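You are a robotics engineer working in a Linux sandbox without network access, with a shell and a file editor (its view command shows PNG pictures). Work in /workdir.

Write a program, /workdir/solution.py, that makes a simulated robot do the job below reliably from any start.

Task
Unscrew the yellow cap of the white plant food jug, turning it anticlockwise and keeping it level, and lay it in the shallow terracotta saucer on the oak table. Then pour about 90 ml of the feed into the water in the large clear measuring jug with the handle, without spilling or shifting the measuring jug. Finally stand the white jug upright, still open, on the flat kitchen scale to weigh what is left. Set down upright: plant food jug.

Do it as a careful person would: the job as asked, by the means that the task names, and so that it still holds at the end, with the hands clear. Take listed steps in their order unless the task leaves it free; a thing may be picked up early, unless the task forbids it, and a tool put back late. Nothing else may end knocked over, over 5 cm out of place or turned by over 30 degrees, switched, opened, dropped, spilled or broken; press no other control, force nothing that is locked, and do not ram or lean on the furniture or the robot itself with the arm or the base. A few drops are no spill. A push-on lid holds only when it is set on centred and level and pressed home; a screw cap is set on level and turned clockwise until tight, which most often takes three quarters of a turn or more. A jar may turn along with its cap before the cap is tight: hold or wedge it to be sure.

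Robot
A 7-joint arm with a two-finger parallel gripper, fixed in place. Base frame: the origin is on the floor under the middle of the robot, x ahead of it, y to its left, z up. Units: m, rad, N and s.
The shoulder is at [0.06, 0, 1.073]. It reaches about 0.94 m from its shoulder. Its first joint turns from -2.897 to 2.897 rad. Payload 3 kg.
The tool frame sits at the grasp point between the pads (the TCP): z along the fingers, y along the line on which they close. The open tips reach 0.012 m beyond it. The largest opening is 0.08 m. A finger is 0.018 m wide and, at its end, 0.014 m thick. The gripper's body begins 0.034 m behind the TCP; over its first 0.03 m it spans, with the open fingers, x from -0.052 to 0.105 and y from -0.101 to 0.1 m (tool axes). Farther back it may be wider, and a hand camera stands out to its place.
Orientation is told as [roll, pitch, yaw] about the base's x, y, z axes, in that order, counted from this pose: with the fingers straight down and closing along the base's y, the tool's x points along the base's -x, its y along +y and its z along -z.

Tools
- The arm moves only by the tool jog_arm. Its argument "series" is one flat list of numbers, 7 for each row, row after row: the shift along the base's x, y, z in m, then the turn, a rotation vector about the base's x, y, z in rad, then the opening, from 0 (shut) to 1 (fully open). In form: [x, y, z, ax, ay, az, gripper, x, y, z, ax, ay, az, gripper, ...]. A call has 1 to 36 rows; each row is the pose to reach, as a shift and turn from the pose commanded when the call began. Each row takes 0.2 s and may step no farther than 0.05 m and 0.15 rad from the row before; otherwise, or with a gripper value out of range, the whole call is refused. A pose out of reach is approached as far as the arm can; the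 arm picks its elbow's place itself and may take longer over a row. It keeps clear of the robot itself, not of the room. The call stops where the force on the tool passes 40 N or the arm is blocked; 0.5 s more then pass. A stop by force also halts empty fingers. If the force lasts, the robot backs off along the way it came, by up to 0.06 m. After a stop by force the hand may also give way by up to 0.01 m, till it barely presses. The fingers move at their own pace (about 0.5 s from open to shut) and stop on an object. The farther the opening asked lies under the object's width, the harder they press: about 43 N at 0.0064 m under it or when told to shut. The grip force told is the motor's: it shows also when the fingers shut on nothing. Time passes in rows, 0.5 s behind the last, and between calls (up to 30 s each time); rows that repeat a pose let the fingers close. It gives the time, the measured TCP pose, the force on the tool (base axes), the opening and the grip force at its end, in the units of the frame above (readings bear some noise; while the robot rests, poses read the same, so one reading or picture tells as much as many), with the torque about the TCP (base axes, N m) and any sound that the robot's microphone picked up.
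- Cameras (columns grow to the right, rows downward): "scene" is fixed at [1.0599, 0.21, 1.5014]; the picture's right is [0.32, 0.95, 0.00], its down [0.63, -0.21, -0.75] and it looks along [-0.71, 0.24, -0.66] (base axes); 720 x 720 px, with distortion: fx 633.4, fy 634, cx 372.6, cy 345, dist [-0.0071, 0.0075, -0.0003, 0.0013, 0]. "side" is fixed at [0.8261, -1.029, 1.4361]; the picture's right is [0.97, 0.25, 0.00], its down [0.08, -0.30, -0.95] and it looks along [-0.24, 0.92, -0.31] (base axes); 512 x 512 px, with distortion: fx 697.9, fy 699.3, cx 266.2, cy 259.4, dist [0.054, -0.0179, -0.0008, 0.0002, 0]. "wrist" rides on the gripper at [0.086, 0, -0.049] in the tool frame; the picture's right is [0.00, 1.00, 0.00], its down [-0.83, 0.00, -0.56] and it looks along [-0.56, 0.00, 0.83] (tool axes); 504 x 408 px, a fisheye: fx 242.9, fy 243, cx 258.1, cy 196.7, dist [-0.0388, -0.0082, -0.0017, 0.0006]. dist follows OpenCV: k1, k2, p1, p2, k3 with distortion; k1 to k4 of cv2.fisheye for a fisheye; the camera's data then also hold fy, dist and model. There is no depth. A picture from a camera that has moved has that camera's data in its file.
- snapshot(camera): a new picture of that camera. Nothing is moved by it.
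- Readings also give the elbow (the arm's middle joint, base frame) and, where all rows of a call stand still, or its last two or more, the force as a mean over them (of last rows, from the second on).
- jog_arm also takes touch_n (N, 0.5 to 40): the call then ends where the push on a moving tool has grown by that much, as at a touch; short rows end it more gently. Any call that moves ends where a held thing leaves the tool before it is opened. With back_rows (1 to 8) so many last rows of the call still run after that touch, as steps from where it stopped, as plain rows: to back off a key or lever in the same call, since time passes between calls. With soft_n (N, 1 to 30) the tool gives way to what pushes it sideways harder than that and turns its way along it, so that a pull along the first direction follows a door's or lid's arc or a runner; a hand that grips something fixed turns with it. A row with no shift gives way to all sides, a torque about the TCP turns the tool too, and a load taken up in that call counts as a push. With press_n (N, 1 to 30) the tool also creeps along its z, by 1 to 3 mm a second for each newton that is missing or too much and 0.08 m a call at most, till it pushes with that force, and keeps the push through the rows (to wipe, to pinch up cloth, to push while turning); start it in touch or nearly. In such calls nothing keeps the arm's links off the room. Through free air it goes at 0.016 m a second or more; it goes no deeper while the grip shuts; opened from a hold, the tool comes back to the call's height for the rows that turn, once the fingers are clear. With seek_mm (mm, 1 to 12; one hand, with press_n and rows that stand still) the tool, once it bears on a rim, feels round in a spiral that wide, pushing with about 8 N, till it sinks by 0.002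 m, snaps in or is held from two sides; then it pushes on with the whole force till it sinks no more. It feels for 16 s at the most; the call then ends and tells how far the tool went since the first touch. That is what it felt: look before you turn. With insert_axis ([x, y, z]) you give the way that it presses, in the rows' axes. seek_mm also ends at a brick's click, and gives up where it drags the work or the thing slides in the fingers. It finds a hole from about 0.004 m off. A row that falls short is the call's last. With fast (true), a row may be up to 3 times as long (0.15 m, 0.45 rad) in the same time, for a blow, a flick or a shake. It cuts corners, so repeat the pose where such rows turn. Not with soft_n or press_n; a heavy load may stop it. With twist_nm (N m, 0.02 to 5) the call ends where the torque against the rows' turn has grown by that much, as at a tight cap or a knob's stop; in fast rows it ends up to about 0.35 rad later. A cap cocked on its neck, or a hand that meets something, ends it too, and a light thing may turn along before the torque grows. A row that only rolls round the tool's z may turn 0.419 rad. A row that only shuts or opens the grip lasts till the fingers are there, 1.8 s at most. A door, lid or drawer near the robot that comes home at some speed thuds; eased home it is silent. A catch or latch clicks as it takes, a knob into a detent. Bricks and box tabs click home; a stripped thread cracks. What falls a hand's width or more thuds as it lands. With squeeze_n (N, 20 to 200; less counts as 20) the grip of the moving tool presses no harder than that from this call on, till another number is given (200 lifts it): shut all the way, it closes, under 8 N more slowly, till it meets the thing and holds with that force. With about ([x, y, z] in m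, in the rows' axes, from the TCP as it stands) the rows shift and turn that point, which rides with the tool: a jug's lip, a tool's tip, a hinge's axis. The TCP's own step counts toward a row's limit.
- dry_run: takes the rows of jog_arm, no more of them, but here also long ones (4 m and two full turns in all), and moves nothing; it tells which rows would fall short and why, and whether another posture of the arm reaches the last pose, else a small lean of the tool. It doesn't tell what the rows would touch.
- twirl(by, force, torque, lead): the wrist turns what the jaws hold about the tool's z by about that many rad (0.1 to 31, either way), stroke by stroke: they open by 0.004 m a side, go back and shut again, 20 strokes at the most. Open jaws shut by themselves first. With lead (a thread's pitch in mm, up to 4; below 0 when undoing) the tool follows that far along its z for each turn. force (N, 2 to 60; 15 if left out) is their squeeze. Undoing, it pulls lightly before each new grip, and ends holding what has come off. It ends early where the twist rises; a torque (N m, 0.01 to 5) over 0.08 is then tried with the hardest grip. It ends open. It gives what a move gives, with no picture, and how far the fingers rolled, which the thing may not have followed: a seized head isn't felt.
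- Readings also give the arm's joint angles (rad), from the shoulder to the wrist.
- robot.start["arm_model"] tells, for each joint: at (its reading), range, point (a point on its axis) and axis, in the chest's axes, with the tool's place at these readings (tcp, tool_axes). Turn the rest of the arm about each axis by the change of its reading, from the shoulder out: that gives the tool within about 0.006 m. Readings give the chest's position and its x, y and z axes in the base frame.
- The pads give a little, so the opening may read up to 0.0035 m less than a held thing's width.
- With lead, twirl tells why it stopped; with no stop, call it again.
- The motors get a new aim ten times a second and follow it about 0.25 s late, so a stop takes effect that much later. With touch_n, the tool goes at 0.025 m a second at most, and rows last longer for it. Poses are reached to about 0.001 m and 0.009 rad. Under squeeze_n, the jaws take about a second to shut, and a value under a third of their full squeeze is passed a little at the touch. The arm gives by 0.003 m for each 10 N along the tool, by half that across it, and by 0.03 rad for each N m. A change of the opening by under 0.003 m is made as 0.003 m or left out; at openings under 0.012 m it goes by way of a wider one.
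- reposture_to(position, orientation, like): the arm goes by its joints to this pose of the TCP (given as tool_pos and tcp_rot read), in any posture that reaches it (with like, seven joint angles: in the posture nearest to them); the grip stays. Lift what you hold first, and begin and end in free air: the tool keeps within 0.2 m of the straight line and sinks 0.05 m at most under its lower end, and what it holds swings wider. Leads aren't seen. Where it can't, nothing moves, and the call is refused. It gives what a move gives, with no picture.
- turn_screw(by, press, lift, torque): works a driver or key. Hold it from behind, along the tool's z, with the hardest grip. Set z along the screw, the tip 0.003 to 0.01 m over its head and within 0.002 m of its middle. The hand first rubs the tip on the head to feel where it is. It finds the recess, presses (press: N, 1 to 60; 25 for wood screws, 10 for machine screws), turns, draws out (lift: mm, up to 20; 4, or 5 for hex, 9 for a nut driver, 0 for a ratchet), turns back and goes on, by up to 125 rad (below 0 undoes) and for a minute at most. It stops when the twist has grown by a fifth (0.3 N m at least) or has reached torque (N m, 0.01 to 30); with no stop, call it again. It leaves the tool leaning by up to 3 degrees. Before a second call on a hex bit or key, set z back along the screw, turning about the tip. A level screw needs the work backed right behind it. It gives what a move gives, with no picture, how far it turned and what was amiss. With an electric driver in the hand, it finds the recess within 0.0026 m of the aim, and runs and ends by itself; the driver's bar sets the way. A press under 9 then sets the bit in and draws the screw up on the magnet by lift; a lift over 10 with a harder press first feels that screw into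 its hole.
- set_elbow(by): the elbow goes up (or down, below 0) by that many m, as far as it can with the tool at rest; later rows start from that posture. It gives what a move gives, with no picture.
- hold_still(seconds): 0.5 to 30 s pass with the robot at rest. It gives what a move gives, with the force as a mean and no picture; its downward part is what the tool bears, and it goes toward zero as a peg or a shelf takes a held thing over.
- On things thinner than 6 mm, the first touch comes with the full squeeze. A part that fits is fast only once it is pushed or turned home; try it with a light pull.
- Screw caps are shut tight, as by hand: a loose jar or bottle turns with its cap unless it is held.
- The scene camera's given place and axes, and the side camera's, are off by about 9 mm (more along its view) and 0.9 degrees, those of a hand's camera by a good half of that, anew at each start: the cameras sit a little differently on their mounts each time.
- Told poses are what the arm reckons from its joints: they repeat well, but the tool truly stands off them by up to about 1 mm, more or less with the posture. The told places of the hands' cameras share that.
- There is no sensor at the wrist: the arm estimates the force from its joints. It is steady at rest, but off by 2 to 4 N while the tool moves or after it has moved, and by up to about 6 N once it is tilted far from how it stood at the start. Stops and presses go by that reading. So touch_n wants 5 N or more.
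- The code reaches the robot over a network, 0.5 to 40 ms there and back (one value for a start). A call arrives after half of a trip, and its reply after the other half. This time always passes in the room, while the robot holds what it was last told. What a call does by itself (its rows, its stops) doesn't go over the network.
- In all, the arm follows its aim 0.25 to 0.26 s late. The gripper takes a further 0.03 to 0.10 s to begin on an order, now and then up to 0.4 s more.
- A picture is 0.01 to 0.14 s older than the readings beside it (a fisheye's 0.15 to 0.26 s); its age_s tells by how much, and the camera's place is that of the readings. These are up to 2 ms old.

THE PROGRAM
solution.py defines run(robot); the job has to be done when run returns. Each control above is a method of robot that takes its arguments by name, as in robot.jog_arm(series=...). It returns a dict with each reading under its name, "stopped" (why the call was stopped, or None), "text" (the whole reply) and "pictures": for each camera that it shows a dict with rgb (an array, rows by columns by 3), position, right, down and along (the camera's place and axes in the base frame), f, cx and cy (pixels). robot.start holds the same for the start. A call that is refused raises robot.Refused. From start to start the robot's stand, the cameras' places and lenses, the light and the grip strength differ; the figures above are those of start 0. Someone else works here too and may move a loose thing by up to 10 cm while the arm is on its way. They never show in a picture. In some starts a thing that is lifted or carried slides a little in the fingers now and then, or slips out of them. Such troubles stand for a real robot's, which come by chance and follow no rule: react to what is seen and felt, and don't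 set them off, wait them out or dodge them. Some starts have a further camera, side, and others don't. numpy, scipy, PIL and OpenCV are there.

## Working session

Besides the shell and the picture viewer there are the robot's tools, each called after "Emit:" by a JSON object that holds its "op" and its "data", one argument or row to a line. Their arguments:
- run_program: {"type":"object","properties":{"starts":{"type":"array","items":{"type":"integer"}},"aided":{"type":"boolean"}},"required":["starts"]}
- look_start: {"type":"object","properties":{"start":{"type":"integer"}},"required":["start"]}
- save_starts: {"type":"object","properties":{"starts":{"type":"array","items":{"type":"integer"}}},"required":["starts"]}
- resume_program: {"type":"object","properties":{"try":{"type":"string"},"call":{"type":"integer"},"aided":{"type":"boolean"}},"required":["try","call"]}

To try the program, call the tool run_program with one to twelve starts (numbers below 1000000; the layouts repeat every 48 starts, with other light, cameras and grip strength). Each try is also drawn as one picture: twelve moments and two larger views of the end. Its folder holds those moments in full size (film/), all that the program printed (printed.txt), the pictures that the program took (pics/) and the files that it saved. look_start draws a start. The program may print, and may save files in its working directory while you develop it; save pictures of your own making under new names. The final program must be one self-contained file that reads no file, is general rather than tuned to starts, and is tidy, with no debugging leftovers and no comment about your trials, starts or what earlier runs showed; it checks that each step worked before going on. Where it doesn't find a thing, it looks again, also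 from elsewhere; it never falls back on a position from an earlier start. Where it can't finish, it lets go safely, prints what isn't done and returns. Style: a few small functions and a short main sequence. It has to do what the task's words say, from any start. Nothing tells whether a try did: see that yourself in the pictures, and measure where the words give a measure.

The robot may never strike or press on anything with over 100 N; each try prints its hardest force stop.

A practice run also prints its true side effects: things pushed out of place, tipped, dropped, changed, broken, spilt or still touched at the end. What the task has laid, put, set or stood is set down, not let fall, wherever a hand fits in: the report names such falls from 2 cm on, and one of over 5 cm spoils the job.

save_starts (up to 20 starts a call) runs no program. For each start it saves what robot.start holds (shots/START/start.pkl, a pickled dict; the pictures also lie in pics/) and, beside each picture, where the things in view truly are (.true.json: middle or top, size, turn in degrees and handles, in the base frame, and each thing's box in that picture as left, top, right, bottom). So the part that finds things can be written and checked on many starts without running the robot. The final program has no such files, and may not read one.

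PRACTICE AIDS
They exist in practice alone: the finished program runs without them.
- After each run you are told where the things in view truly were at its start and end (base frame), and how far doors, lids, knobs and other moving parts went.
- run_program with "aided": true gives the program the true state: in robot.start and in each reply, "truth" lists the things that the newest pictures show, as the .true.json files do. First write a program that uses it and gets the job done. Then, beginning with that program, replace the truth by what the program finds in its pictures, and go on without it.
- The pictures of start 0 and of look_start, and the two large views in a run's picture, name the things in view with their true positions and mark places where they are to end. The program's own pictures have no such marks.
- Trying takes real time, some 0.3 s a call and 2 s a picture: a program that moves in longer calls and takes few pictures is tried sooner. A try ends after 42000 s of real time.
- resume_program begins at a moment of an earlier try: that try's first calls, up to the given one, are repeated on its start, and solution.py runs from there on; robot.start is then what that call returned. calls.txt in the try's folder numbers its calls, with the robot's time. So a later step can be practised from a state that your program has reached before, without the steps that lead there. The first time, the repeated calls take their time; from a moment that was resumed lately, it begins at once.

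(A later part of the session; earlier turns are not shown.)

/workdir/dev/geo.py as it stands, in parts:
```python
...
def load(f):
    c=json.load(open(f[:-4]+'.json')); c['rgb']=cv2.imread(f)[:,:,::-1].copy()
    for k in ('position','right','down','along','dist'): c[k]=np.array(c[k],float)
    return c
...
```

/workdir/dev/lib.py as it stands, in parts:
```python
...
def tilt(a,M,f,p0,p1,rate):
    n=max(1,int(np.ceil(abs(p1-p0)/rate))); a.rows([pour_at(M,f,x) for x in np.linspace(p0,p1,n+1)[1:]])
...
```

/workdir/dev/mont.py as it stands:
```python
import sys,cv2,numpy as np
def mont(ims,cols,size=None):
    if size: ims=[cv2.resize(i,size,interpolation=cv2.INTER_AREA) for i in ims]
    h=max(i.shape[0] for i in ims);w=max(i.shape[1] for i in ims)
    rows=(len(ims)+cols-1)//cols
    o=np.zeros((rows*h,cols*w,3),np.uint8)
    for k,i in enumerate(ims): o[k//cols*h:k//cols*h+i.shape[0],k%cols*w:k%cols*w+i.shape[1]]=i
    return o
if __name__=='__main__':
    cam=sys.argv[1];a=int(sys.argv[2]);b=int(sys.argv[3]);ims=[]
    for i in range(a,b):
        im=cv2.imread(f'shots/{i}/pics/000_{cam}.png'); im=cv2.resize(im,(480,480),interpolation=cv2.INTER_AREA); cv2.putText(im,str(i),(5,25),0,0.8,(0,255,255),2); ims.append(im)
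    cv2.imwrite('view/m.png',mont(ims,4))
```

```bash
cd /workdir; cat dev/e25.py; echo ------; cat dev/e24.py | head -150; nproc; free -g
```

```text
# ---- experiment: handle grips under a weak squeeze, cap on
np.set_printoptions(precision=1, suppress=True, linewidth=200)
LAY=np.array([(0.46,0.531),(0.424,0.495),(0.353,0.566),(0.424,0.566),(0.353,0.495),(0.389,0.531)])
TR={}
def tru(arm):
    r=arm.robot.snapshot(camera='wrist')
    for x in r['truth']: TR[x['name']]=x
    return TR['plant food jug']

import pickle
LOG=[]
def st(r,name='plant food jug'): return [x for x in r['truth'] if x['name']==name][0]
def grab(arm,rel):
    tru(arm); top=np.array(TR['lid']['centre'])+0.011*UP; arm.grip=1.0
    arm.go(top+0.06*UP,hand(bearing(top)+rel)); arm.shift(-(0.06+CAP_GRIP)*UP,step=0.008); arm.jaws(0.0,squeeze_n=200)
def twist(arm,turn):
    arm.jaws(0.0,rows=12,press_n=30); arm.resync(); arm.shift(-0.0015*UP); arm.shift(0*UP,turn=turn); arm.jaws(0.0,rows=12,press_n=1); arm.resync()
def thread(arm):
    grab(arm,-1.95); print('q7',arm.roll); twist(arm,0.9); arm.shift(0.002*UP); z0=arm.tcp[2]
    for k in range(15):
        p,a=arm.aim; arm.follow([(p+s*0.00015*UP,spin(s*0.3*UP)@a) for s in (1/3,2/3,1)]); j=tru(arm)
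        print('%.1f q7 %.2f fz %.1f dz %.1f'%(1.2+0.3*k,arm.roll,arm.push,1e3*(arm.tcp[2]-z0)),j['yaw'],TR['lid']['yaw'],TR['lid']['centre'][2],j['centre'][2])
    arm.shift(0.01*UP); j=tru(arm); print(arm.push,j['centre'][2],TR['lid']['centre'][2])
def releases(arm):
    for k in range(4):
        grab(arm,-0.5+0.13*k); twist(arm,0.9 if k==0 else 0.3); arm.jaws(0.75); tru(arm)
        off=((np.array(TR['lid']['centre'])-arm.tcp)@arm.axes)[1]; arm.shift(0.006*UP); print('rel %.0f %.0f;'%(off*1e3,arm.push),end=' ')
        if arm.push<-7: print('CLINGS'); return False
        let_cap_go(arm)
    print(); arm.shift(0.06*UP,step=0.02); return True
def cage(arm,theta=90,h=109):
    j=tru(arm); foot,axes=at(j['centre'],j['centre'][2]-0.0935), spin(np.radians(j['yaw']+180)*UP)
    grip=hand(np.radians(j['yaw']),np.radians(theta))
    handle,inward=foot+axes@HANDLE+(h*1e-3-HANDLE[2])*UP,grip[:,2]
    arm.grip=0.5
    if arm.tcp[2]>0.95: arm.go(at(handle-0.10*inward,1.08),hand(np.radians(j['yaw']),0.6)); arm.go(handle-0.09*inward+0.08*UP,grip)
    arm.go(handle-0.04*inward,grip); arm.shift(handle+0.022*inward-arm.tcp,step=0.005)
    arm.jaws(0.0,rows=6,squeeze_n=200); j0=tru(arm)
    print('cage th%d h%d w %.1f'%(theta,h,arm.width*1e3),(np.array(j0['centre'])-j['centre'])@axes*1e3,j0['tilt'])
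    return j0,(np.array(j0['centre'])-arm.tcp)@arm.axes
def watch(arm,goal,axes,n,rel0,tag,last=[None]):
    p,a=arm.aim; rv=Rotation.from_matrix(axes@a.T).as_rotvec()
    for s in np.arange(1,n+1)/n:
        q,b=p+s*(goal-p),spin(s*rv)@a; o,c=arm.aim; d=Rotation.from_matrix(b@c.T).as_rotvec()
        r=arm.robot.jog_arm(series=[*(q-o)/2,*d/2,0,*(q-o),*d,0]); arm.read(r); arm.aim=q,b; j=st(r)
        rel=((np.array(j['centre'])-arm.tcp)@arm.axes-rel0)*1e3; now=np.r_[j['tilt'],rel,arm.width*1e3]
        now[0]-=np.degrees(np.arcsin(-arm.axes[2,2]))
        if last[0] is None or np.abs(now-last[0]).max()>2.5 or r['stopped']:
            print('  ',tag,'t%.0f'%r['t'],'hand %.0f'%np.degrees(np.arcsin(-arm.axes[2,2])),now,r['stopped'] or ''); last[0]=now
        if tag=='tilt': LOG.append((arm.robot.snapshot(camera='wrist')['pictures']['wrist'],j,{k:v for k,v in r.items() if k not in('pictures','truth')}))
        if r['stopped']: arm.resync(); return
def put(arm):
    arm.lower(14,0.03); arm.resync(); j=tru(arm); arm.jaws(0.5); inward=at(arm.axes[:,2],0); arm.shift(-0.01*inward); m=(np.array(tru(arm)['centre'])-j['centre'])*1e3
    print('put',j['tilt'],m,'CLINGS' if np.abs(m).max()>4 else '')
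    if np.abs(m).max()>4: return False
    arm.shift(-0.06*inward,step=0.012); arm.resync(); return True

def lid(arm):
    tru(arm); return (np.array(TR['lid']['centre'])-arm.tcp)@arm.axes*1e3
def stuck(arm):
    arm.shift(0.012*UP); d=lid(arm); return np.sign(d[1]) if TR['lid']['centre'][2]>PAN_Z+0.016 else 0
def capmode(arm,J):
    grab(arm,-2.4); q=arm.roll; twist(arm,0.9); arm.shift(0.0015*UP); p,a=arm.aim
    arm.follow([(p+s*0.0023*UP,spin(s*4.8*UP)@a) for s in np.arange(1,37)/36]); arm.shift(0.03*UP); d=lid(arm); print('off q7 %.2f %.2f'%(q,arm.roll),arm.push,d)
    if arm.width<0.04 or arm.push<-9: return
    pan=at(J+[0.204,-0.15,0],PAN_Z)
    arm.go(at(pan,0.97),hand(bearing(pan)+1.5)); arm.go(pan+0.025*UP)
    for k in range(6):
        if arm.width<0.04: print('lost'); return
        arm.lower(5,0.03); arm.jaws(0.85); side=stuck(arm); out='c%d'%side
        for name in ('draw10','draw25','peel','shear','draw35'):
            if not side: break
            arm.lower(8,0.03); f={'draw10':0,'draw35':0.013}.get(name,0.008); arm.shift(-f*UP); p,a=arm.aim; y=side*a[:,1]; c=p+0.034*y
            if name.startswith('draw'): arm.shift(0.014*y,step=0.002)
            if name=='peel': arm.follow([(c+spin(s*UP)@(p-c),spin(s*UP)@a) for s in 0.35*np.sin(np.arange(1,21)/20*2*np.pi)])
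            if name=='shear': arm.follow([(p+s*a[:,0],a) for s in 0.012*np.sin(np.arange(1,21)/20*2*np.pi)])
            out+=' %s(%.0f)'%(name,arm.push); arm.shift((f+0.003)*UP); side=stuck(arm); arm.shift(at(p,arm.aim[0][2])-arm.aim[0])
        print(out,'STILL' if side else '',TR['lid']['tilt'],end='; ')
        if side: return
        arm.shift(0.04*UP,step=0.01); arm.resync(); grab(arm,1.5+0.13*k); arm.shift(-0.008*UP); arm.shift(0*UP,turn=0.3); arm.shift(0.016*UP)
def run(robot):
    arm=Arm(robot)
    if not any(x['name']=='lid' for x in robot.start['truth']): arm.look_down(polar(0.95,0.65,TABLE_Z))
    J=np.array(tru(arm)['centre']); lay=int(np.argmin(np.linalg.norm(LAY-J[:2],axis=1)))
    if lay in (0,2,3): return capmode(arm,J)
    j0,rel0=cage(arm); place=at(J,TABLE_Z)+0.45*unit(np.radians(-45))-0.02*unit(np.radians(45))
    watch(arm,arm.aim[0]+0.04*UP,arm.aim[1],4,rel0,'lift')
    g=hand(bearing(place)+np.pi+0.9,np.pi/2); t=place+(HANDLE[2])*UP-0.023*g[:,2]
    arm.go(at(t,arm.tcp[2]),g,speed=0.025); watch(arm,t+0.008*UP,g,4,rel0,'down')
    for th,h in ((90,109),(94,109),(90,112),(90,106)):
        if not put(arm): return
        j0,rel0=cage(arm,th,h); p,a=arm.aim
        watch(arm,p+0.1*UP,a,7,rel0,'lift')
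        if h==109:
            watch(arm,p+0.2*UP,spin(np.radians(60)*np.cross(UP,a[:,2]))@a,12,rel0,'tilt'); watch(arm,p+0.1*UP,a,4,rel0,'back'); pickle.dump(LOG,open('tilt.pkl','wb'))
        watch(arm,p+0.008*UP,a,4,rel0,'down')
    put(arm)
------

# ---- experiment: handle grips under a weak squeeze, cap on
np.set_printoptions(precision=1, suppress=True, linewidth=200)
LAY=np.array([(0.46,0.531),(0.424,0.495),(0.353,0.566),(0.424,0.566),(0.353,0.495),(0.389,0.531)])
TR={}
def tru(arm):
    r=arm.robot.snapshot(camera='wrist')
    for x in r['truth']: TR[x['name']]=x
    return TR['plant food jug']

import pickle
LOG=[]
def st(r,name='plant food jug'): return [x for x in r['truth'] if x['name']==name][0]
def grab(arm,rel):
    tru(arm); top=np.array(TR['lid']['centre'])+0.011*UP; arm.grip=1.0
    arm.go(top+0.06*UP,hand(bearing(top)+rel)); arm.shift(-(0.06+CAP_GRIP)*UP,step=0.008); arm.jaws(0.0,squeeze_n=200)
def twist(arm,turn):
    arm.jaws(0.0,rows=12,press_n=30); arm.resync(); arm.shift(-0.0015*UP); arm.shift(0*UP,turn=turn); arm.jaws(0.0,rows=12,press_n=1); arm.resync()
def thread(arm):
    grab(arm,-1.95); print('q7',arm.roll); twist(arm,0.9); arm.shift(0.002*UP); z0=arm.tcp[2]
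    for k in range(15):
        p,a=arm.aim; arm.follow([(p+s*0.00015*UP,spin(s*0.3*UP)@a) for s in (1/3,2/3,1)]); j=tru(arm)
        print('%.1f q7 %.2f fz %.1f dz %.1f'%(1.2+0.3*k,arm.roll,arm.push,1e3*(arm.tcp[2]-z0)),j['yaw'],TR['lid']['yaw'],TR['lid']['centre'][2],j['centre'][2])
    arm.shift(0.01*UP); j=tru(arm); print(arm.push,j['centre'][2],TR['lid']['centre'][2])
def releases(arm):
    for k in range(4):
        grab(arm,-0.5+0.13*k); twist(arm,0.9 if k==0 else 0.3); arm.jaws(0.75); tru(arm)
        off=((np.array(TR['lid']['centre'])-arm.tcp)@arm.axes)[1]; arm.shift(0.006*UP); print('rel %.0f %.0f;'%(off*1e3,arm.push),end=' ')
        if arm.push<-7: print('CLINGS'); return False
        let_cap_go(arm)
    print(); arm.shift(0.06*UP,step=0.02); return True
def cage(arm,theta=90,h=109):
    j=tru(arm); foot,axes=at(j['centre'],j['centre'][2]-0.0935), spin(np.radians(j['yaw']+180)*UP)
    grip=hand(np.radians(j['yaw']),np.radians(theta))
    handle,inward=foot+axes@HANDLE+(h*1e-3-HANDLE[2])*UP,grip[:,2]
    arm.grip=0.5
    if arm.tcp[2]>0.95: arm.go(at(handle-0.10*inward,1.08),hand(np.radians(j['yaw']),0.6)); arm.go(handle-0.09*inward+0.08*UP,grip)
    arm.go(handle-0.04*inward,grip); arm.shift(handle+0.022*inward-arm.tcp,step=0.005)
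    arm.jaws(0.0,rows=6,squeeze_n=200); j0=tru(arm)
    print('cage th%d h%d w %.1f'%(theta,h,arm.width*1e3),(np.array(j0['centre'])-j['centre'])@axes*1e3,j0['tilt'])
    return j0,(np.array(j0['centre'])-arm.tcp)@arm.axes
def watch(arm,goal,axes,n,rel0,tag,last=[None]):
    p,a=arm.aim; rv=Rotation.from_matrix(axes@a.T).as_rotvec()
    for s in np.arange(1,n+1)/n:
        q,b=p+s*(goal-p),spin(s*rv)@a; o,c=arm.aim; d=Rotation.from_matrix(b@c.T).as_rotvec()
        r=arm.robot.jog_arm(series=[*(q-o)/2,*d/2,0,*(q-o),*d,0]); arm.read(r); arm.aim=q,b; j=st(r)
        rel=((np.array(j['centre'])-arm.tcp)@arm.axes-rel0)*1e3; now=np.r_[j['tilt'],rel,arm.width*1e3]
        if last[0] is None or np.abs(now-last[0]).max()>2.5 or r['stopped']:
            print('  ',tag,'t%.0f'%r['t'],'hand %.0f'%np.degrees(np.arcsin(-arm.axes[2,2])),now,r['stopped'] or ''); last[0]=now
        if tag=='tilt': LOG.append((arm.robot.snapshot(camera='wrist')['pictures']['wrist'],j,{k:v for k,v in r.items() if k not in('pictures','truth')}))
        if r['stopped']: arm.resync(); return
def put(arm):
    arm.lower(14,0.03); arm.resync(); j=tru(arm); arm.jaws(0.5); inward=at(arm.axes[:,2],0); arm.shift(-0.01*inward); m=(np.array(tru(arm)['centre'])-j['centre'])*1e3
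    print('put',j['tilt'],m,'CLINGS' if np.abs(m).max()>4 else '')
    if np.abs(m).max()>4: return False
    arm.shift(-0.06*inward,step=0.012); arm.resync(); return True
def run(robot):
    arm=Arm(robot)
    if not any(x['name']=='lid' for x in robot.start['truth']): arm.look_down(polar(0.95,0.65,TABLE_Z))
    J=np.array(tru(arm)['centre']); lay=int(np.argmin(np.linalg.norm(LAY-J[:2],axis=1)))
    if lay==0: return thread(arm)
    if lay!=3 and not releases(arm): return
    j0,rel0=cage(arm); place=at(J,TABLE_Z)+0.45*unit(np.radians(-45))-0.02*unit(np.radians(45))
    watch(arm,arm.aim[0]+0.04*UP,arm.aim[1],4,rel0,'lift')
    g=hand(bearing(place)+np.pi+0.0,np.pi/2); t=place+(HANDLE[2])*UP-0.023*g[:,2]
    arm.go(at(t,arm.tcp[2]),g,speed=0.025); watch(arm,t+0.008*UP,g,4,rel0,'down')
    for th,h in ((90,109),(94,109),(90,112),(90,106)):
        if not put(arm): return
        j0,rel0=cage(arm,th,h); p,a=arm.aim
        watch(arm,p+0.1*UP,a,7,rel0,'lift')
        if lay==3:
            watch(arm,p+0.2*UP,spin(np.radians(60)*np.cross(UP,a[:,2]))@a,12,rel0,'tilt'); watch(arm,p+0.1*UP,a,4,rel0,'back'); pickle.dump(LOG,open('tilt.pkl','wb'))
        watch(arm,p+0.008*UP,a,4,rel0,'down')
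    put(arm)
2
               total        used        free      shared  buff/cache   available
Mem:               3           0           3           0           0           3
Swap:              0           0           0
```

```bash
cd /workdir; cat dev/lv.py dev/lg.py dev/pm.py; cat > /tmp/a.py <<'E'
import pickle,numpy as np,cv2
L=pickle.load(open('runs/031_start137/tilt.pkl','rb'))
print(len(L))
for p,j,r in L[:12]: print(j['tilt'],j['centre'],r['tcp_rot'],r['ft_force'],r['wrist_torque'],np.round(r['joint angles'],2))
ims=[np.asarray(L[i][0]['rgb']) for i in (0,3,6,9,11,12)]
cv2.imwrite('view/m.png',np.vstack([np.hstack(ims[:3]),np.hstack(ims[3:])])[...,::-1])
E
PYTHONPATH=$PYTHONPATH:dev python /tmp/a.py; ls runs/019_start0 runs/018_start0 runs/017_start0 runs/016_start0; cat runs/019_start0/slow.txt runs/018_start0/slow.txt 2>/dev/null
```

```text
import sys,pickle,cv2,numpy as np; from mont import mont
# lv.py cols scale run:selector ...   selector = call numbers a,b or function name
cols,sc=int(sys.argv[1]),float(sys.argv[2]); ims=[]
for arg in sys.argv[3:]:
    run,sel=arg.split(':'); L=pickle.load(open(f'runs/{run}/log.pkl','rb'))
    for e in L:
        if e['pic'] is not None and any(str(e['n'])==t or t in e['stack'] for t in sel.split(',')):
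            im=cv2.resize(np.asarray(e['pic']['rgb'])[:,:,::-1].copy(),None,fx=sc,fy=sc,interpolation=cv2.INTER_CUBIC if sc>1 else cv2.INTER_AREA); cv2.putText(im,run+' %d'%e['n'],(5,18),0,0.55,(0,255,255),1); ims.append(im)
cv2.imwrite('view/m.png',mont(ims,cols))
import sys,pickle,numpy as np
np.set_printoptions(precision=4,suppress=True,linewidth=220)
L=pickle.load(open(f'runs/{sys.argv[1]}/log.pkl','rb')); a,b=int(sys.argv[2]),int(sys.argv[3])
for e in L[a-1 if a>0 else a:b or None]:
    r=e['r']; j=e['truth'].get('plant food jug',{})
    print(e['n'],e['call'][:4],'/'.join(e['stack'][2:-1])[-42:],'t%.0f'%r['t'],np.array(r['tool_pos']),np.round(r['ft_force'],0),'w%.4f'%r['opening'],('jug %s tilt %s turn %s'%(j.get('centre'),j.get('tilt'),j.get('turn')) if e['call']=='snapshot' else ''),'real %.0f'%e['real'] if e['real']>5 else '')
import sys,glob,cv2
from mont import mont
# pm.py cols scale files...
cols=int(sys.argv[1]); sc=float(sys.argv[2]); ims=[]
for f in sys.argv[3:]:
    im=cv2.imread(f); im=cv2.resize(im,None,fx=sc,fy=sc,interpolation=cv2.INTER_CUBIC if sc>1 else cv2.INTER_AREA); cv2.putText(im,f.split('/')[-1][:-4],(5,18),0,0.55,(0,255,255),1); ims.append(im)
cv2.imwrite('view/m.png',mont(ims,cols))
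12
7 [0.693, 0.201, 0.917] [-0.045, 1.487, -1.979] [0.2, -1.1, -17.5] [-0.15, 0.41, 0.21] [ 0.29  0.55 -0.3   2.04  1.94  1.41  0.6 ]
12 [0.692, 0.199, 0.923] [0.007, 1.402, -1.927] [-0.9, -1.1, -17.9] [-0.27, 0.32, 0.16] [ 0.32  0.5  -0.32  2.05  1.88  1.32  0.64]
18 [0.691, 0.197, 0.93] [0.0, 1.307, -1.936] [-0.2, -0.5, -19.3] [0.09, 0.09, 0.14] [ 0.36  0.45 -0.33  2.05  1.82  1.22  0.7 ]
23 [0.691, 0.196, 0.937] [0.002, 1.222, -1.932] [-0.7, -0.9, -18.2] [0.02, 0.12, 0.11] [ 0.39  0.41 -0.35  2.05  1.75  1.13  0.77]
28 [0.689, 0.193, 0.943] [-0.002, 1.138, -1.934] [-1.7, -0.7, -17.2] [-0.1, 0.09, 0.04] [ 0.42  0.38 -0.36  2.05  1.67  1.05  0.84]
33 [0.689, 0.191, 0.951] [0.0, 1.049, -1.942] [-1.1, -1.1, -18.2] [0.12, -0.07, 0.19] [ 0.46  0.35 -0.37  2.04  1.58  0.97  0.93]
38 [0.688, 0.189, 0.958] [0.002, 0.959, -1.932] [-1.0, -1.5, -17.4] [0.21, 0.05, 0.27] [ 0.54  0.34 -0.44  2.03  1.48  0.93  1.02]
43 [0.687, 0.187, 0.965] [-0.005, 0.876, -1.937] [-1.1, -1.2, -16.4] [0.08, 0.13, 0.18] [ 0.57  0.31 -0.46  2.02  1.36  0.88  1.13]
48 [0.687, 0.184, 0.973] [-0.002, 0.787, -1.937] [-0.3, -0.4, -16.8] [0.1, 0.05, 0.19] [ 0.61  0.3  -0.47  2.    1.24  0.84  1.24]
53 [0.686, 0.182, 0.981] [-0.007, 0.697, -1.941] [-0.8, -0.3, -16.9] [0.25, -0.11, 0.13] [ 0.64  0.29 -0.49  1.99  1.1   0.83  1.37]
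58 [0.684, 0.18, 0.989] [-0.004, 0.613, -1.941] [-1.8, -0.4, -17.1] [0.45, -0.2, 0.08] [ 0.67  0.28 -0.52  1.97  0.96  0.82  1.49]
63 [0.683, 0.178, 0.998] [-0.005, 0.518, -1.941] [-1.3, 1.1, -16.9] [0.29, -0.07, -0.08] [ 0.71  0.28 -0.54  1.94  0.82  0.84  1.61]
runs/016_start0:
calls.txt
film
film.png
log.pkl
pics
printed.txt
solution.py

runs/017_start0:
calls.txt
film
film.png
log.pkl
pics
printed.txt
solution.py

runs/018_start0:
calls.txt
film
film.png
log.pkl
pics
printed.txt
solution.py

runs/019_start0:
pics
printed.txt
solution.pyTraceback (most recent call last):
  File "/tmp/a.py", line 5, in <module>
    ims=[np.asarray(L[i][0]['rgb']) for i in (0,3,6,9,11,12)]
                    ~^^^
IndexError: list index out of range
```

View /workdir/view/m.png

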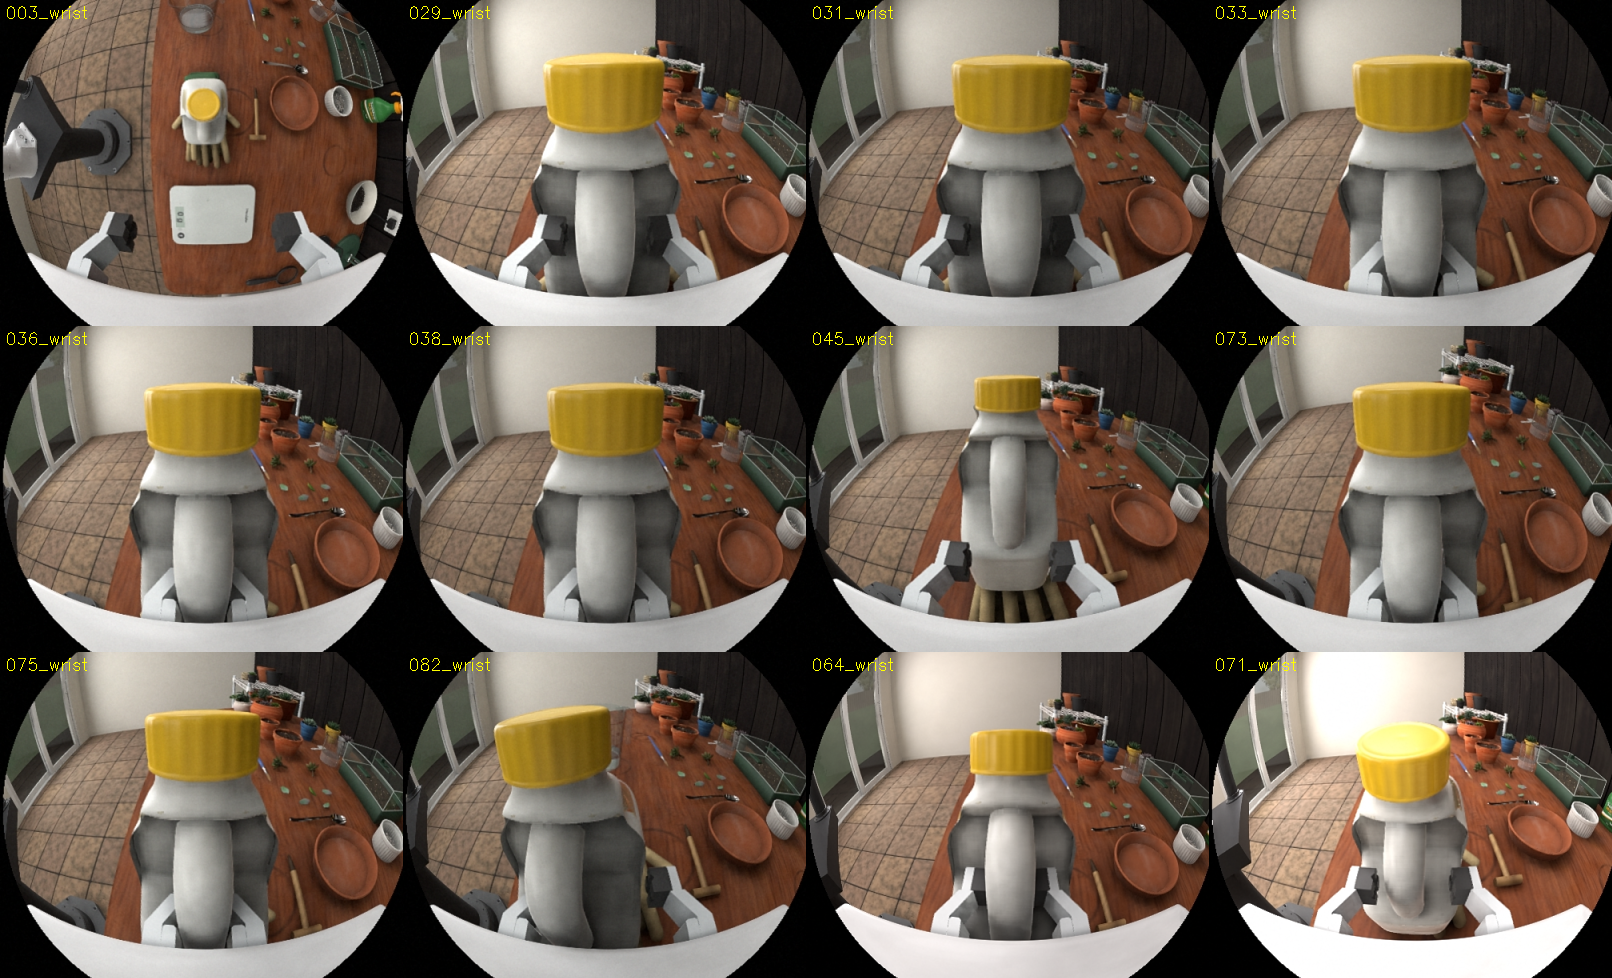

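View /workdir/start0/pics/000_scene.png

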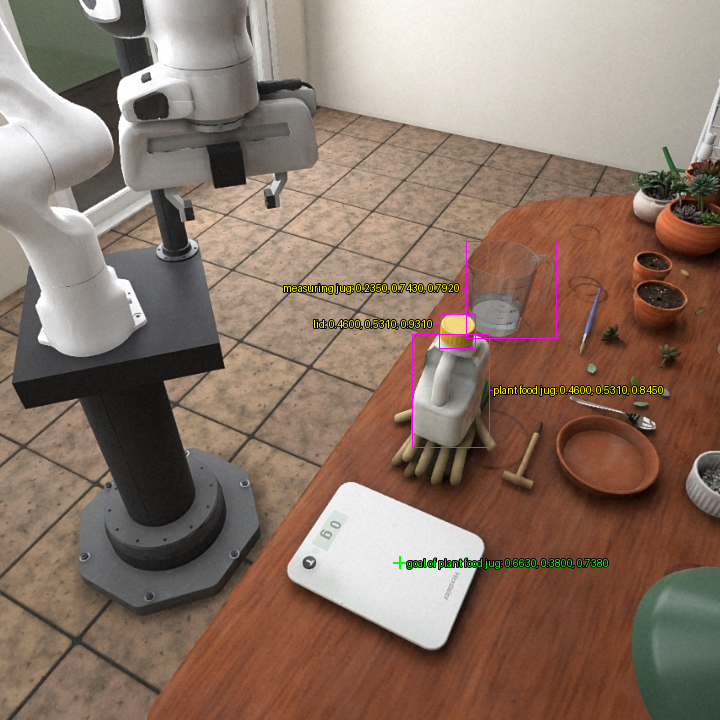

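```bash
cd /workdir; sed -i 's/(0,3,6,9,11,12)/(0,3,6,8,10,11)/' /tmp/a.py; PYTHONPATH=$PYTHONPATH:dev python /tmp/a.py >/dev/null; for r in 016 017 018 019; do echo == $r; tail -25 runs/${r}_start0/printed.txt | cut -c1-200; tail -12 runs/${r}_start0/calls.txt | cut -c1-150; ls runs/${r}_start0/pics | tail -30 | grep png | tr '\n' ' '; done
```

```text
== 016
    [('plant foo', [0.81, 0.24, 0.763], 148.0, 88)]
NOTE stops so far: 3, the hardest at 40 N
lift 129.3 [0.7067, 0.1904, 0.8142] [0.965, 1.482, -1.457] [-1.6, 2.2, 2.3] [0.07, 0.19, -0.61] 0.0 33.0
    [('plant foo', [0.813, 0.239, 0.761], 148.0, 90)]
NOTE stops so far: 3, the hardest at 40 N
NOTE stops so far: 3, the hardest at 40 N
    [('plant foo', [0.815, 0.24, 0.761], 153.0, 90)]
NOTE stops so far: 3, the hardest at 40 N
NOTE stops so far: 3, the hardest at 40 N
NOTE stops so far: 3, the hardest at 40 N
NOTE stops so far: 3, the hardest at 40 N
== 35 75 0.006 -0.001
    [('plant foo', [0.88, 0.236, 0.761], 132.0, 90)]
NOTE stops so far: 3, the hardest at 40 N
shut 139.4 [0.7793, 0.2713, 0.7658] [-0.046, 1.302, -2.695] [-3.9, 2.6, 0.4] [-0.13, -0.2, -0.35] 0.0 33.4
    [('plant foo', [0.881, 0.236, 0.761], 132.0, 90)]
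NOTE stops so far: 3, the hardest at 40 N
lift 140.9 [0.7794, 0.2714, 0.7778] [-0.046, 1.302, -2.695] [-4.0, 1.9, 0.2] [-0.18, -0.16, -0.43] 0.0 33.8
    [('plant foo', [0.881, 0.236, 0.761], 132.0, 90)]
NOTE stops so far: 3, the hardest at 40 N
NOTE stops so far: 3, the hardest at 40 N
    [('plant foo', [0.881, 0.236, 0.761], 132.0, 90)]
NOTE stops so far: 3, the hardest at 40 N
NOTE stops so far: 3, the hardest at 40 N
SHORT [0.8003 0.2541 0.7929] [0.7414, 0.2432, 0.7859] [-0.475, 1.168, 0.838, 1.735, 2.866, 0.606, -0.641]
73 132.4 s jog_arm
74 133.9 s jog_arm
75 135.1 s jog_arm
76 136.2 s jog_arm
77 137.9 s jog_arm
78 139.4 s jog_arm
79 139.4 s snapshot
80 140.9 s jog_arm
81 142.5 s jog_arm
82 144.0 s jog_arm
83 146.0 s jog_arm
84 146.9 s jog_arm
063_wrist.png 069_wrist.png 079_wrist.png 089_wrist.png 100_wrist.png == 017
down    [0.7186, 0.1927, 0.8249] [-3.2, 0.3, 0.9] [0.07, 0.0, -0.22] 0.0 | C [0.782, 0.227, 0.813] H [0.738, 0.233, 0.827] 171.0 0
down    [0.719, 0.1925, 0.823] [-2.6, 1.8, 1.0] [-0.01, 0.01, -0.23] 0.0 | C [0.782, 0.227, 0.813] H [0.738, 0.233, 0.827] 171.0 0
down    [0.719, 0.193, 0.8209] [-3.6, 2.1, 1.3] [-0.08, 0.06, -0.3] 0.0 | C [0.782, 0.227, 0.813] H [0.738, 0.233, 0.827] 171.0 0
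down    [0.7189, 0.1926, 0.8189] [-3.7, 2.7, -0.3] [0.03, -0.02, -0.26] 0.0 | C [0.782, 0.227, 0.813] H [0.738, 0.233, 0.827] 171.0 0
down    [0.7189, 0.1926, 0.8168] [-3.2, 2.5, -0.4] [0.13, 0.0, -0.24] 0.0 | C [0.782, 0.227, 0.813] H [0.738, 0.233, 0.827] 171.0 0
down    [0.7189, 0.1926, 0.8144] [-4.2, 2.6, 0.6] [0.12, 0.02, -0.33] 0.0 | C [0.782, 0.227, 0.813] H [0.738, 0.233, 0.827] 171.0 0
down    [0.719, 0.1927, 0.8133] [-4.0, 3.0, -0.5] [0.18, 0.02, -0.36] 0.0 | C [0.782, 0.227, 0.813] H [0.738, 0.233, 0.827] 171.0 0
down    [0.7193, 0.1926, 0.8122] [-4.4, 2.4, 2.3] [0.19, -0.03, -0.38] 0.0 | C [0.782, 0.227, 0.813] H [0.738, 0.233, 0.827] 171.0 0
open    [0.719, 0.1926, 0.8123] [-5.22, 1.52, 2.22] [0.39, -0.23, -0.35] 0.0338 | C [0.794, 0.227, 0.813] H [0.75, 0.228, 0.827] 179.0 0
back    [0.7142, 0.1815, 0.8104] [-1.3, 2.0, -1.6] [0.32, 0.04, -0.34] 0.034 | C [0.794, 0.227, 0.813] H [0.75, 0.228, 0.827] 179.0 0
back    [0.7102, 0.1699, 0.8118] [-2.4, -0.2, -3.5] [0.59, -0.27, -0.38] 0.034 | C [0.794, 0.227, 0.813] H [0.75, 0.228, 0.827] 179.0 0
back    [0.7062, 0.1588, 0.8112] [-3.5, 2.6, -0.7] [0.27, -0.18, -0.57] 0.034 | C [0.794, 0.227, 0.813] H [0.75, 0.228, 0.827] 179.0 0
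== 32 89 0.002 0.0 [-0.185, 0.93, 0.367, 1.738, 2.032, 1.04, 0.291]
at      [0.7477, 0.2273, 0.8281] [-7.3, -2.1, 2.7] [-0.13, -0.06, -0.41] 0.0308 | C [0.795, 0.227, 0.813] H [0.751, 0.228, 0.827] 179.0 0
shut    [0.7488, 0.227, 0.8284] [-7.78, -0.16, 2.08] [0.0, -0.18, -0.76] 0.0236 | C [0.794, 0.228, 0.813] H [0.75, 0.229, 0.827] 178.0 0
lift    [0.7494, 0.2286, 0.8521] [-3.4, 2.2, -19.3] [0.37, 0.73, -0.65] 0.0236 | C [0.793, 0.223, 0.833] H [0.75, 0.23, 0.851] 173.0 9
held    [0.7493, 0.2284, 0.852] [-3.45, 2.21, -19.24] [0.36, 0.73, -0.64] 0.0236 | C [0.793, 0.223, 0.833] H [0.75, 0.23, 0.851] 173.0 9
down    [0.7489, 0.228, 0.836] [-5.1, 1.8, -6.1] [0.22, 0.38, -0.5] 0.0236 | C [0.793, 0.223, 0.818] H [0.75, 0.23, 0.835] 173.0 8
down    [0.7493, 0.2281, 0.8352] [-5.8, 1.6, -4.1] [0.22, 0.22, -0.55] 0.0236 | C [0.793, 0.223, 0.818] H [0.75, 0.23, 0.834] 173.0 7
down    [0.7492, 0.228, 0.8342] [-8.1, 0.6, -0.9] [0.29, 0.0, -0.72] 0.0236 | C [0.793, 0.223, 0.818] H [0.75, 0.23, 0.833] 173.0 7
down    [0.7486, 0.2282, 0.8326] [-6.4, 0.3, 2.6] [0.07, 0.06, -0.47] 0.0236 | C [0.793, 0.223, 0.817] H [0.75, 0.23, 0.832] 173.0 6
open    [0.7483, 0.2284, 0.8333] [-4.89, 2.48, -6.69] [0.22, 0.14, -0.53] 0.0332 | C [0.795, 0.22, 0.815] H [0.753, 0.23, 0.829] 167.0 1
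back    [0.7425, 0.2182, 0.8276] [-1.6, 4.6, 5.2] [0.1, -0.16, -0.36] 0.0334 | C [0.793, 0.219, 0.813] H [0.75, 0.229, 0.827] 167.0 0
back    [0.7354, 0.2077, 0.8255] [-3.8, 4.2, 1.2] [0.07, 0.01, -0.75] 0.0336 | C [0.793, 0.219, 0.813] H [0.75, 0.229, 0.827] 167.0 0
back    [0.7291, 0.1979, 0.8267] [-2.3, 4.6, -1.4] [0.21, -0.1, -0.67] 0.0336 | C [0.793, 0.219, 0.813] H [0.75, 0.229, 0.827] 167.0 0
93 150.4 s hold_still
94 150.4 s snapshot
95 152.3 s jog_arm
96 153.0 s jog_arm
97 153.7 s jog_arm
98 154.4 s jog_arm
99 157.3 s jog_arm
100 157.3 s snapshot
101 159.2 s jog_arm
102 161.1 s jog_arm
103 162.2 s jog_arm
104 163.7 s jog_arm
062_wrist.png 066_wrist.png 075_wrist.png 086_wrist.png 090_wrist.png 101_wrist.png 111_wrist.png 115_wrist.png 122_wrist.png == 018
shut    [0.7174, 0.1956, 0.829] [-2.64, 1.32, 0.26] [-0.15, 0.05, -0.58] 0.0236 | C [0.762, 0.198, 0.813] H [0.718, 0.197, 0.827] -179.0 0
lift    [0.7171, 0.1963, 0.8515] [-2.8, 2.8, -18.3] [0.02, 0.81, -0.63] 0.0236 | C [0.761, 0.196, 0.834] H [0.717, 0.198, 0.85] 178.0 4
lift    [0.7174, 0.1967, 0.9728] [-3.8, 3.8, -20.3] [0.22, 0.78, -0.72] 0.0236 | C [0.761, 0.196, 0.955] H [0.718, 0.198, 0.971] 178.0 4
there   [0.233, 0.6371, 0.9957] [-0.8, -0.6, -24.3] [-0.42, 0.48, -0.05] 0.0236 | C [0.235, 0.68, 0.978] H [0.231, 0.637, 0.994] -94.0 4
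[0.452, 0.794, 0.674, 1.688, 1.103, 1.37, 0.869]
10 pour    [0.2331, 0.6239, 0.9983] [-2.3, 0.0, -24.4] [-0.43, 0.49, 0.02] 0.0236 | C [0.235, 0.664, 0.974] H [0.232, 0.624, 0.997] -94.0 13
13 pour    [0.2328, 0.6203, 1.0] [-2.4, 0.9, -25.0] [-0.41, 0.64, 0.07] 0.0236 | C [0.235, 0.659, 0.973] H [0.231, 0.62, 0.998] -94.0 16
16 pour    [0.2327, 0.6175, 1.0012] [-1.2, -0.5, -24.0] [-0.35, 0.44, -0.07] 0.0236 | C [0.235, 0.654, 0.973] H [0.231, 0.617, 0.999] -94.0 19
19 pour    [0.2325, 0.6147, 1.0027] [-0.9, -0.1, -25.6] [-0.25, 0.58, -0.1] 0.0236 | C [0.234, 0.65, 0.972] H [0.231, 0.614, 1.001] -94.0 22
22 pour    [0.2323, 0.6118, 1.0046] [-1.5, -0.2, -24.1] [-0.13, 0.46, -0.16] 0.0236 | C [0.234, 0.646, 0.972] H [0.231, 0.611, 1.003] -94.0 24
25 pour    [0.2325, 0.6098, 1.0061] [-1.5, -0.1, -23.7] [-0.09, 0.24, -0.17] 0.0236 | C [0.235, 0.642, 0.972] H [0.231, 0.609, 1.004] -94.0 28
28 pour    [0.2326, 0.6072, 1.0086] [-0.2, 1.1, -25.4] [-0.01, 0.34, 0.2] 0.0236 | C [0.235, 0.637, 0.973] H [0.231, 0.606, 1.007] -94.0 30
31 pour    [0.2322, 0.6061, 1.0094] [-1.0, -0.1, -22.8] [0.03, 0.32, -0.04] 0.0236 | C [0.234, 0.634, 0.972] H [0.231, 0.605, 1.008] -95.0 33
34 pour    [0.2329, 0.6042, 1.0126] [-2.1, -1.3, -23.8] [-0.02, 0.48, -0.18] 0.0236 | C [0.235, 0.63, 0.974] H [0.231, 0.603, 1.011] -95.0 37
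37 pour    [0.2326, 0.6023, 1.0147] [-1.1, -2.8, -23.7] [-0.02, 0.58, -0.17] 0.0236 | C [0.234, 0.626, 0.975] H [0.231, 0.601, 1.013] -95.0 39
40 pour    [0.2323, 0.6022, 1.017] [-1.0, 1.0, -22.5] [-0.08, 0.3, 0.18] 0.0236 | C [0.234, 0.625, 0.976] H [0.231, 0.601, 1.015] -95.0 42
[0.503, 0.585, 0.578, 1.759, 0.965, 1.391, 1.581]
68 114.1 s jog_arm
69 114.1 s snapshot
70 116.0 s jog_arm
71 116.0 s snapshot
72 117.1 s jog_arm
73 117.2 s snapshot
74 118.3 s jog_arm
75 118.3 s snapshot
76 119.4 s jog_arm
77 119.4 s snapshot
78 119.4 s snapshot
79 119.5 s snapshot
070_side.png 071_scene.png 073_wrist.png 075_wrist.png 077_wrist.png 079_wrist.png 082_wrist.png 084_wrist.png 086_wrist.png 088_wrist.png 090_wrist.png 093_wrist.png 095_wrist.png 096_side.png 097_scene.png == 019
22 pour    [0.2362, 0.6533, 1.0241] [-2.19, -1.32, -26.13] [-0.07, 0.5, -0.23] 0.0236 | C [0.238, 0.687, 0.992] H [0.235, 0.653, 1.023] -94.0 25
26 pour    [0.236, 0.6566, 1.0265] [-0.24, -0.42, -26.52] [-0.08, 0.39, 0.05] 0.0236 | C [0.238, 0.688, 0.992] H [0.234, 0.656, 1.025] -94.0 29
30 pour    [0.2354, 0.6583, 1.0291] [-1.23, -1.53, -23.65] [0.01, 0.4, -0.06] 0.0236 | C [0.237, 0.687, 0.992] H [0.234, 0.657, 1.027] -94.0 32
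34 pour    [0.2355, 0.6564, 1.0302] [-1.54, 0.26, -22.23] [-0.05, 0.34, 0.04] 0.0236 | C [0.237, 0.683, 0.992] H [0.234, 0.655, 1.029] -94.0 36
38 pour    [0.2353, 0.6545, 1.0314] [-0.09, -1.41, -22.67] [0.17, 0.47, -0.17] 0.0236 | C [0.237, 0.678, 0.991] H [0.234, 0.653, 1.03] -95.0 40
42 pour    [0.2354, 0.653, 1.0318] [-0.69, 0.4, -23.29] [0.17, 0.46, 0.14] 0.0236 | C [0.237, 0.674, 0.99] H [0.234, 0.652, 1.03] -95.0 44
46 pour    [0.2352, 0.6523, 1.0309] [-1.0, -3.36, -23.91] [0.45, 0.34, -0.26] 0.0236 | C [0.237, 0.671, 0.988] H [0.234, 0.651, 1.03] -95.0 47
083_side.png 084_scene.png 085_wrist.png 088_side.png 089_scene.png 090_wrist.png 093_side.png 094_scene.png 095_wrist.png 098_side.png 099_scene.png 100_wrist.png 103_side.png 104_scene.png 105_wrist.png tail: cannot open 'runs/019_start0/calls.txt' for reading: No such file or directory
```

View /workdir/view/m.png

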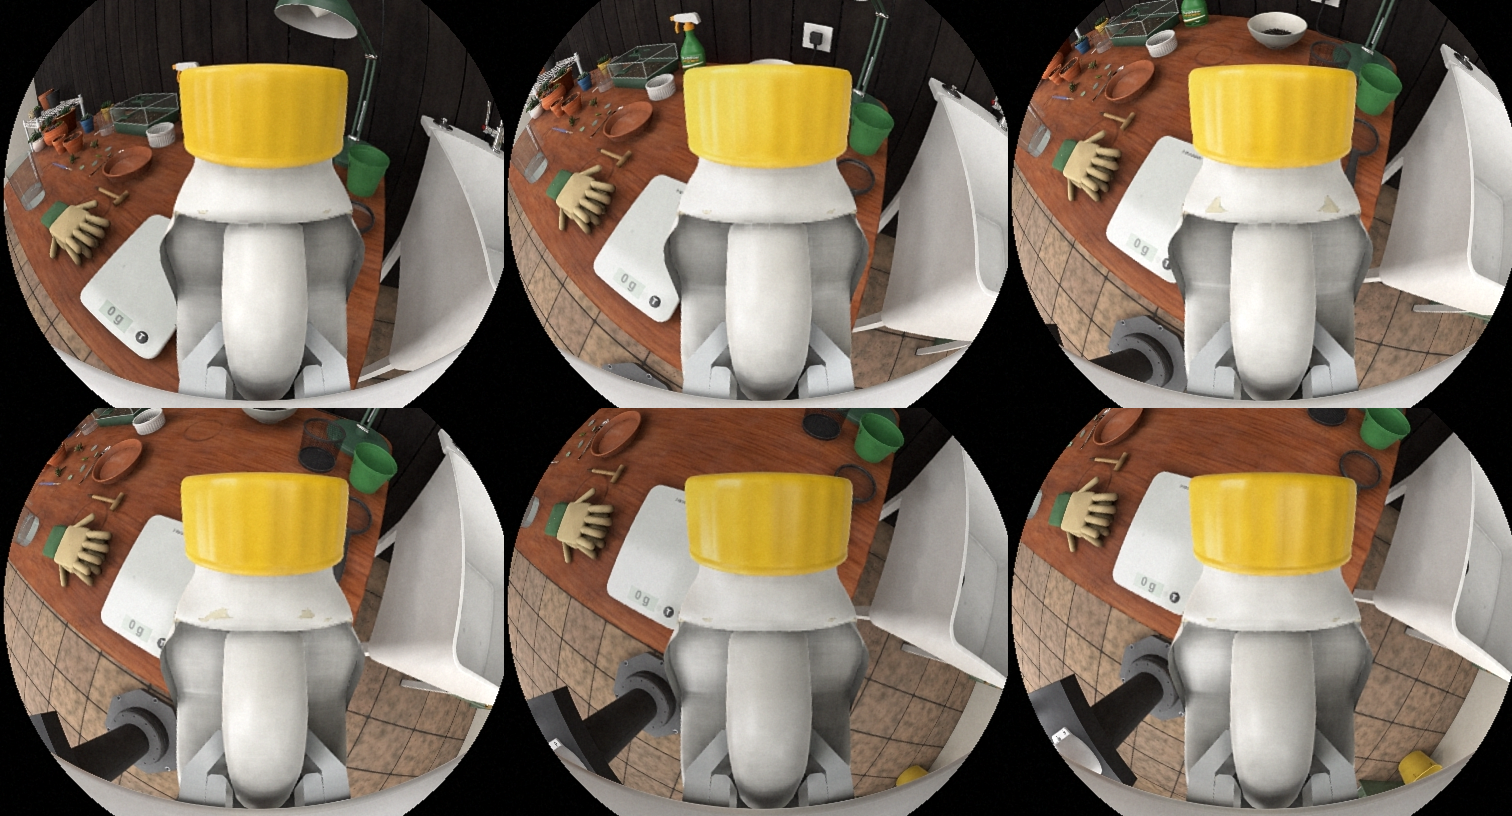

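```bash
cd /workdir; cat > /tmp/a.py <<'E'
import cv2,numpy as np,glob
ims=[]
for n in (78,83,88,93,98,103):
    f=f'runs/019_start0/pics/{n:03d}_side.png'; im=cv2.imread(f)
    if im is None: continue
    ims.append(cv2.resize(im[150:340,200:400],None,fx=1.5,fy=1.5,interpolation=cv2.INTER_CUBIC))
a=np.hstack(ims)
ims=[]
for n in (79,84,89,94,99,104):
    f=f'runs/019_start0/pics/{n:03d}_scene.png'; im=cv2.imread(f)
    if im is None: continue
    ims.append(cv2.resize(im[150:350,420:570],None,fx=2,fy=2,interpolation=cv2.INTER_CUBIC))
b=np.hstack(ims)
w=min(a.shape[1],b.shape[1])
cv2.imwrite('view/m.png',np.vstack([a[:,:w],b[:,:w]]))
E
python /tmp/a.py; ls runs/019_start0/pics | grep png | tr '\n' ' '; tail -40 runs/019_start0/solution.py
```

```text
073_side.png 074_scene.png 075_wrist.png 078_side.png 079_scene.png 080_wrist.png 083_side.png 084_scene.png 085_wrist.png 088_side.png 089_scene.png 090_wrist.png 093_side.png 094_scene.png 095_wrist.png 098_side.png 099_scene.png 100_wrist.png 103_side.png 104_scene.png 105_wrist.png     print('%-7s'%tag,r['tool_pos'],r.get('mean force',r['ft_force']),r['wrist_torque'],r['opening'],'| C',t['centre'],'H',t['handles'][0],t['yaw'],t['tilt'])
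    if t['tilt']>14 and tag!='pour': a.dump(); raise SystemExit
SH=np.array([0.06,0,0])
def swing(a,p,R,step=0.025,turn=0.08,**kw):
    r0,r1=np.hypot(*(a.p-SH)[:2]),np.hypot(*(p-SH)[:2]); z0,z1=azim(a.p),azim(p)
    w=Rot.from_matrix(R@a.R.T).as_rotvec()
    n=max(2,int(np.ceil(1.5*max(np.linalg.norm([(z1-z0)*max(r0,r1),r1-r0,p[2]-a.p[2]])/step,np.linalg.norm(w)/turn))))
    ps=[]
    for k in range(1,n+1):
        s=k/n; s=s*s*(3-2*s)
        ps.append((at(SH+(r0+(r1-r0)*s)*unit(z0+(z1-z0)*s),a.p[2]+(p[2]-a.p[2])*s),Rot.from_rotvec(w*s).as_matrix()@a.R))
    return a.rows(ps,**kw)
BETA,THETA=D(25),D(89)
def side_hand(f): return hand(f+np.pi/2-BETA+np.pi,THETA)
def pour_pose(lip,f,phi):
    T=Rot.from_rotvec(phi*unit(f+np.pi/2)).as_matrix()
    return lip-T@(0.0665*unit(f)+[0,0,0.079]), T@side_hand(f)
def pour_at(M,f,ph):
    x=D(ph+2.5); back=0.188*np.sin(x)-0.0385*np.cos(x); drop=0.188*np.cos(x)+0.0385*np.sin(x)
    return pour_pose(M+min(0.032,back/2)*unit(f)+[0,0,drop+0.02],f,D(ph))
def tilt(a,M,f,p0,p1,rate):
    n=max(1,int(np.ceil(abs(p1-p0)/rate))); a.rows([pour_at(M,f,x) for x in np.linspace(p0,p1,n+1)[1:]])
def weigh(a,S):
    f=azim(S)-D(14); R=side_hand(f); H=at(S,0.738+0.109)-0.045*unit(f)
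    swing(a,at(H,a.p[2]),R); a.move(H+[0,0,0.008],step=0.012); F0=a.r['ft_force'][2]
    for k in range(10):
        a.move(a.p+[0,0,-0.002])
        if a.r['ft_force'][2]>-1: break
    js(a,'down'); a.jaws(0.42); js(a,'open')
    a.move(at(a.p,H[2])-0.01*R[:,2],step=0.003); js(a,'back'); a.move(a.p-0.03*R[:,2],step=0.005); js(a,'back')
    a.move(a.p-0.04*R[:,2]); a.move(a.p+[-0.03,0,0.05]); a.snap('wrist'); a.snap('scene'); a.snap('side')
def run(robot):
    a=Arm(robot); a.grip=0.0
    M=np.array([0.236,0.723,0.865]); f=D(90)
    a.move(*pour_at(M,f,0),step=0.01); tilt(a,M,f,0,20,1.5); ph=20
    for p in range(22,47,4):
        tilt(a,M,f,ph,p,1); ph=p; a.note(robot.hold_still(seconds=2)); print(p,end=' '); js(a,'pour'); a.snap('side'); a.snap('scene'); a.snap('wrist')
    tilt(a,M,f,ph,0,2); js(a,'up')
    weigh(a,np.array([0.663,0.381,0.738]))
    a.dump()
```

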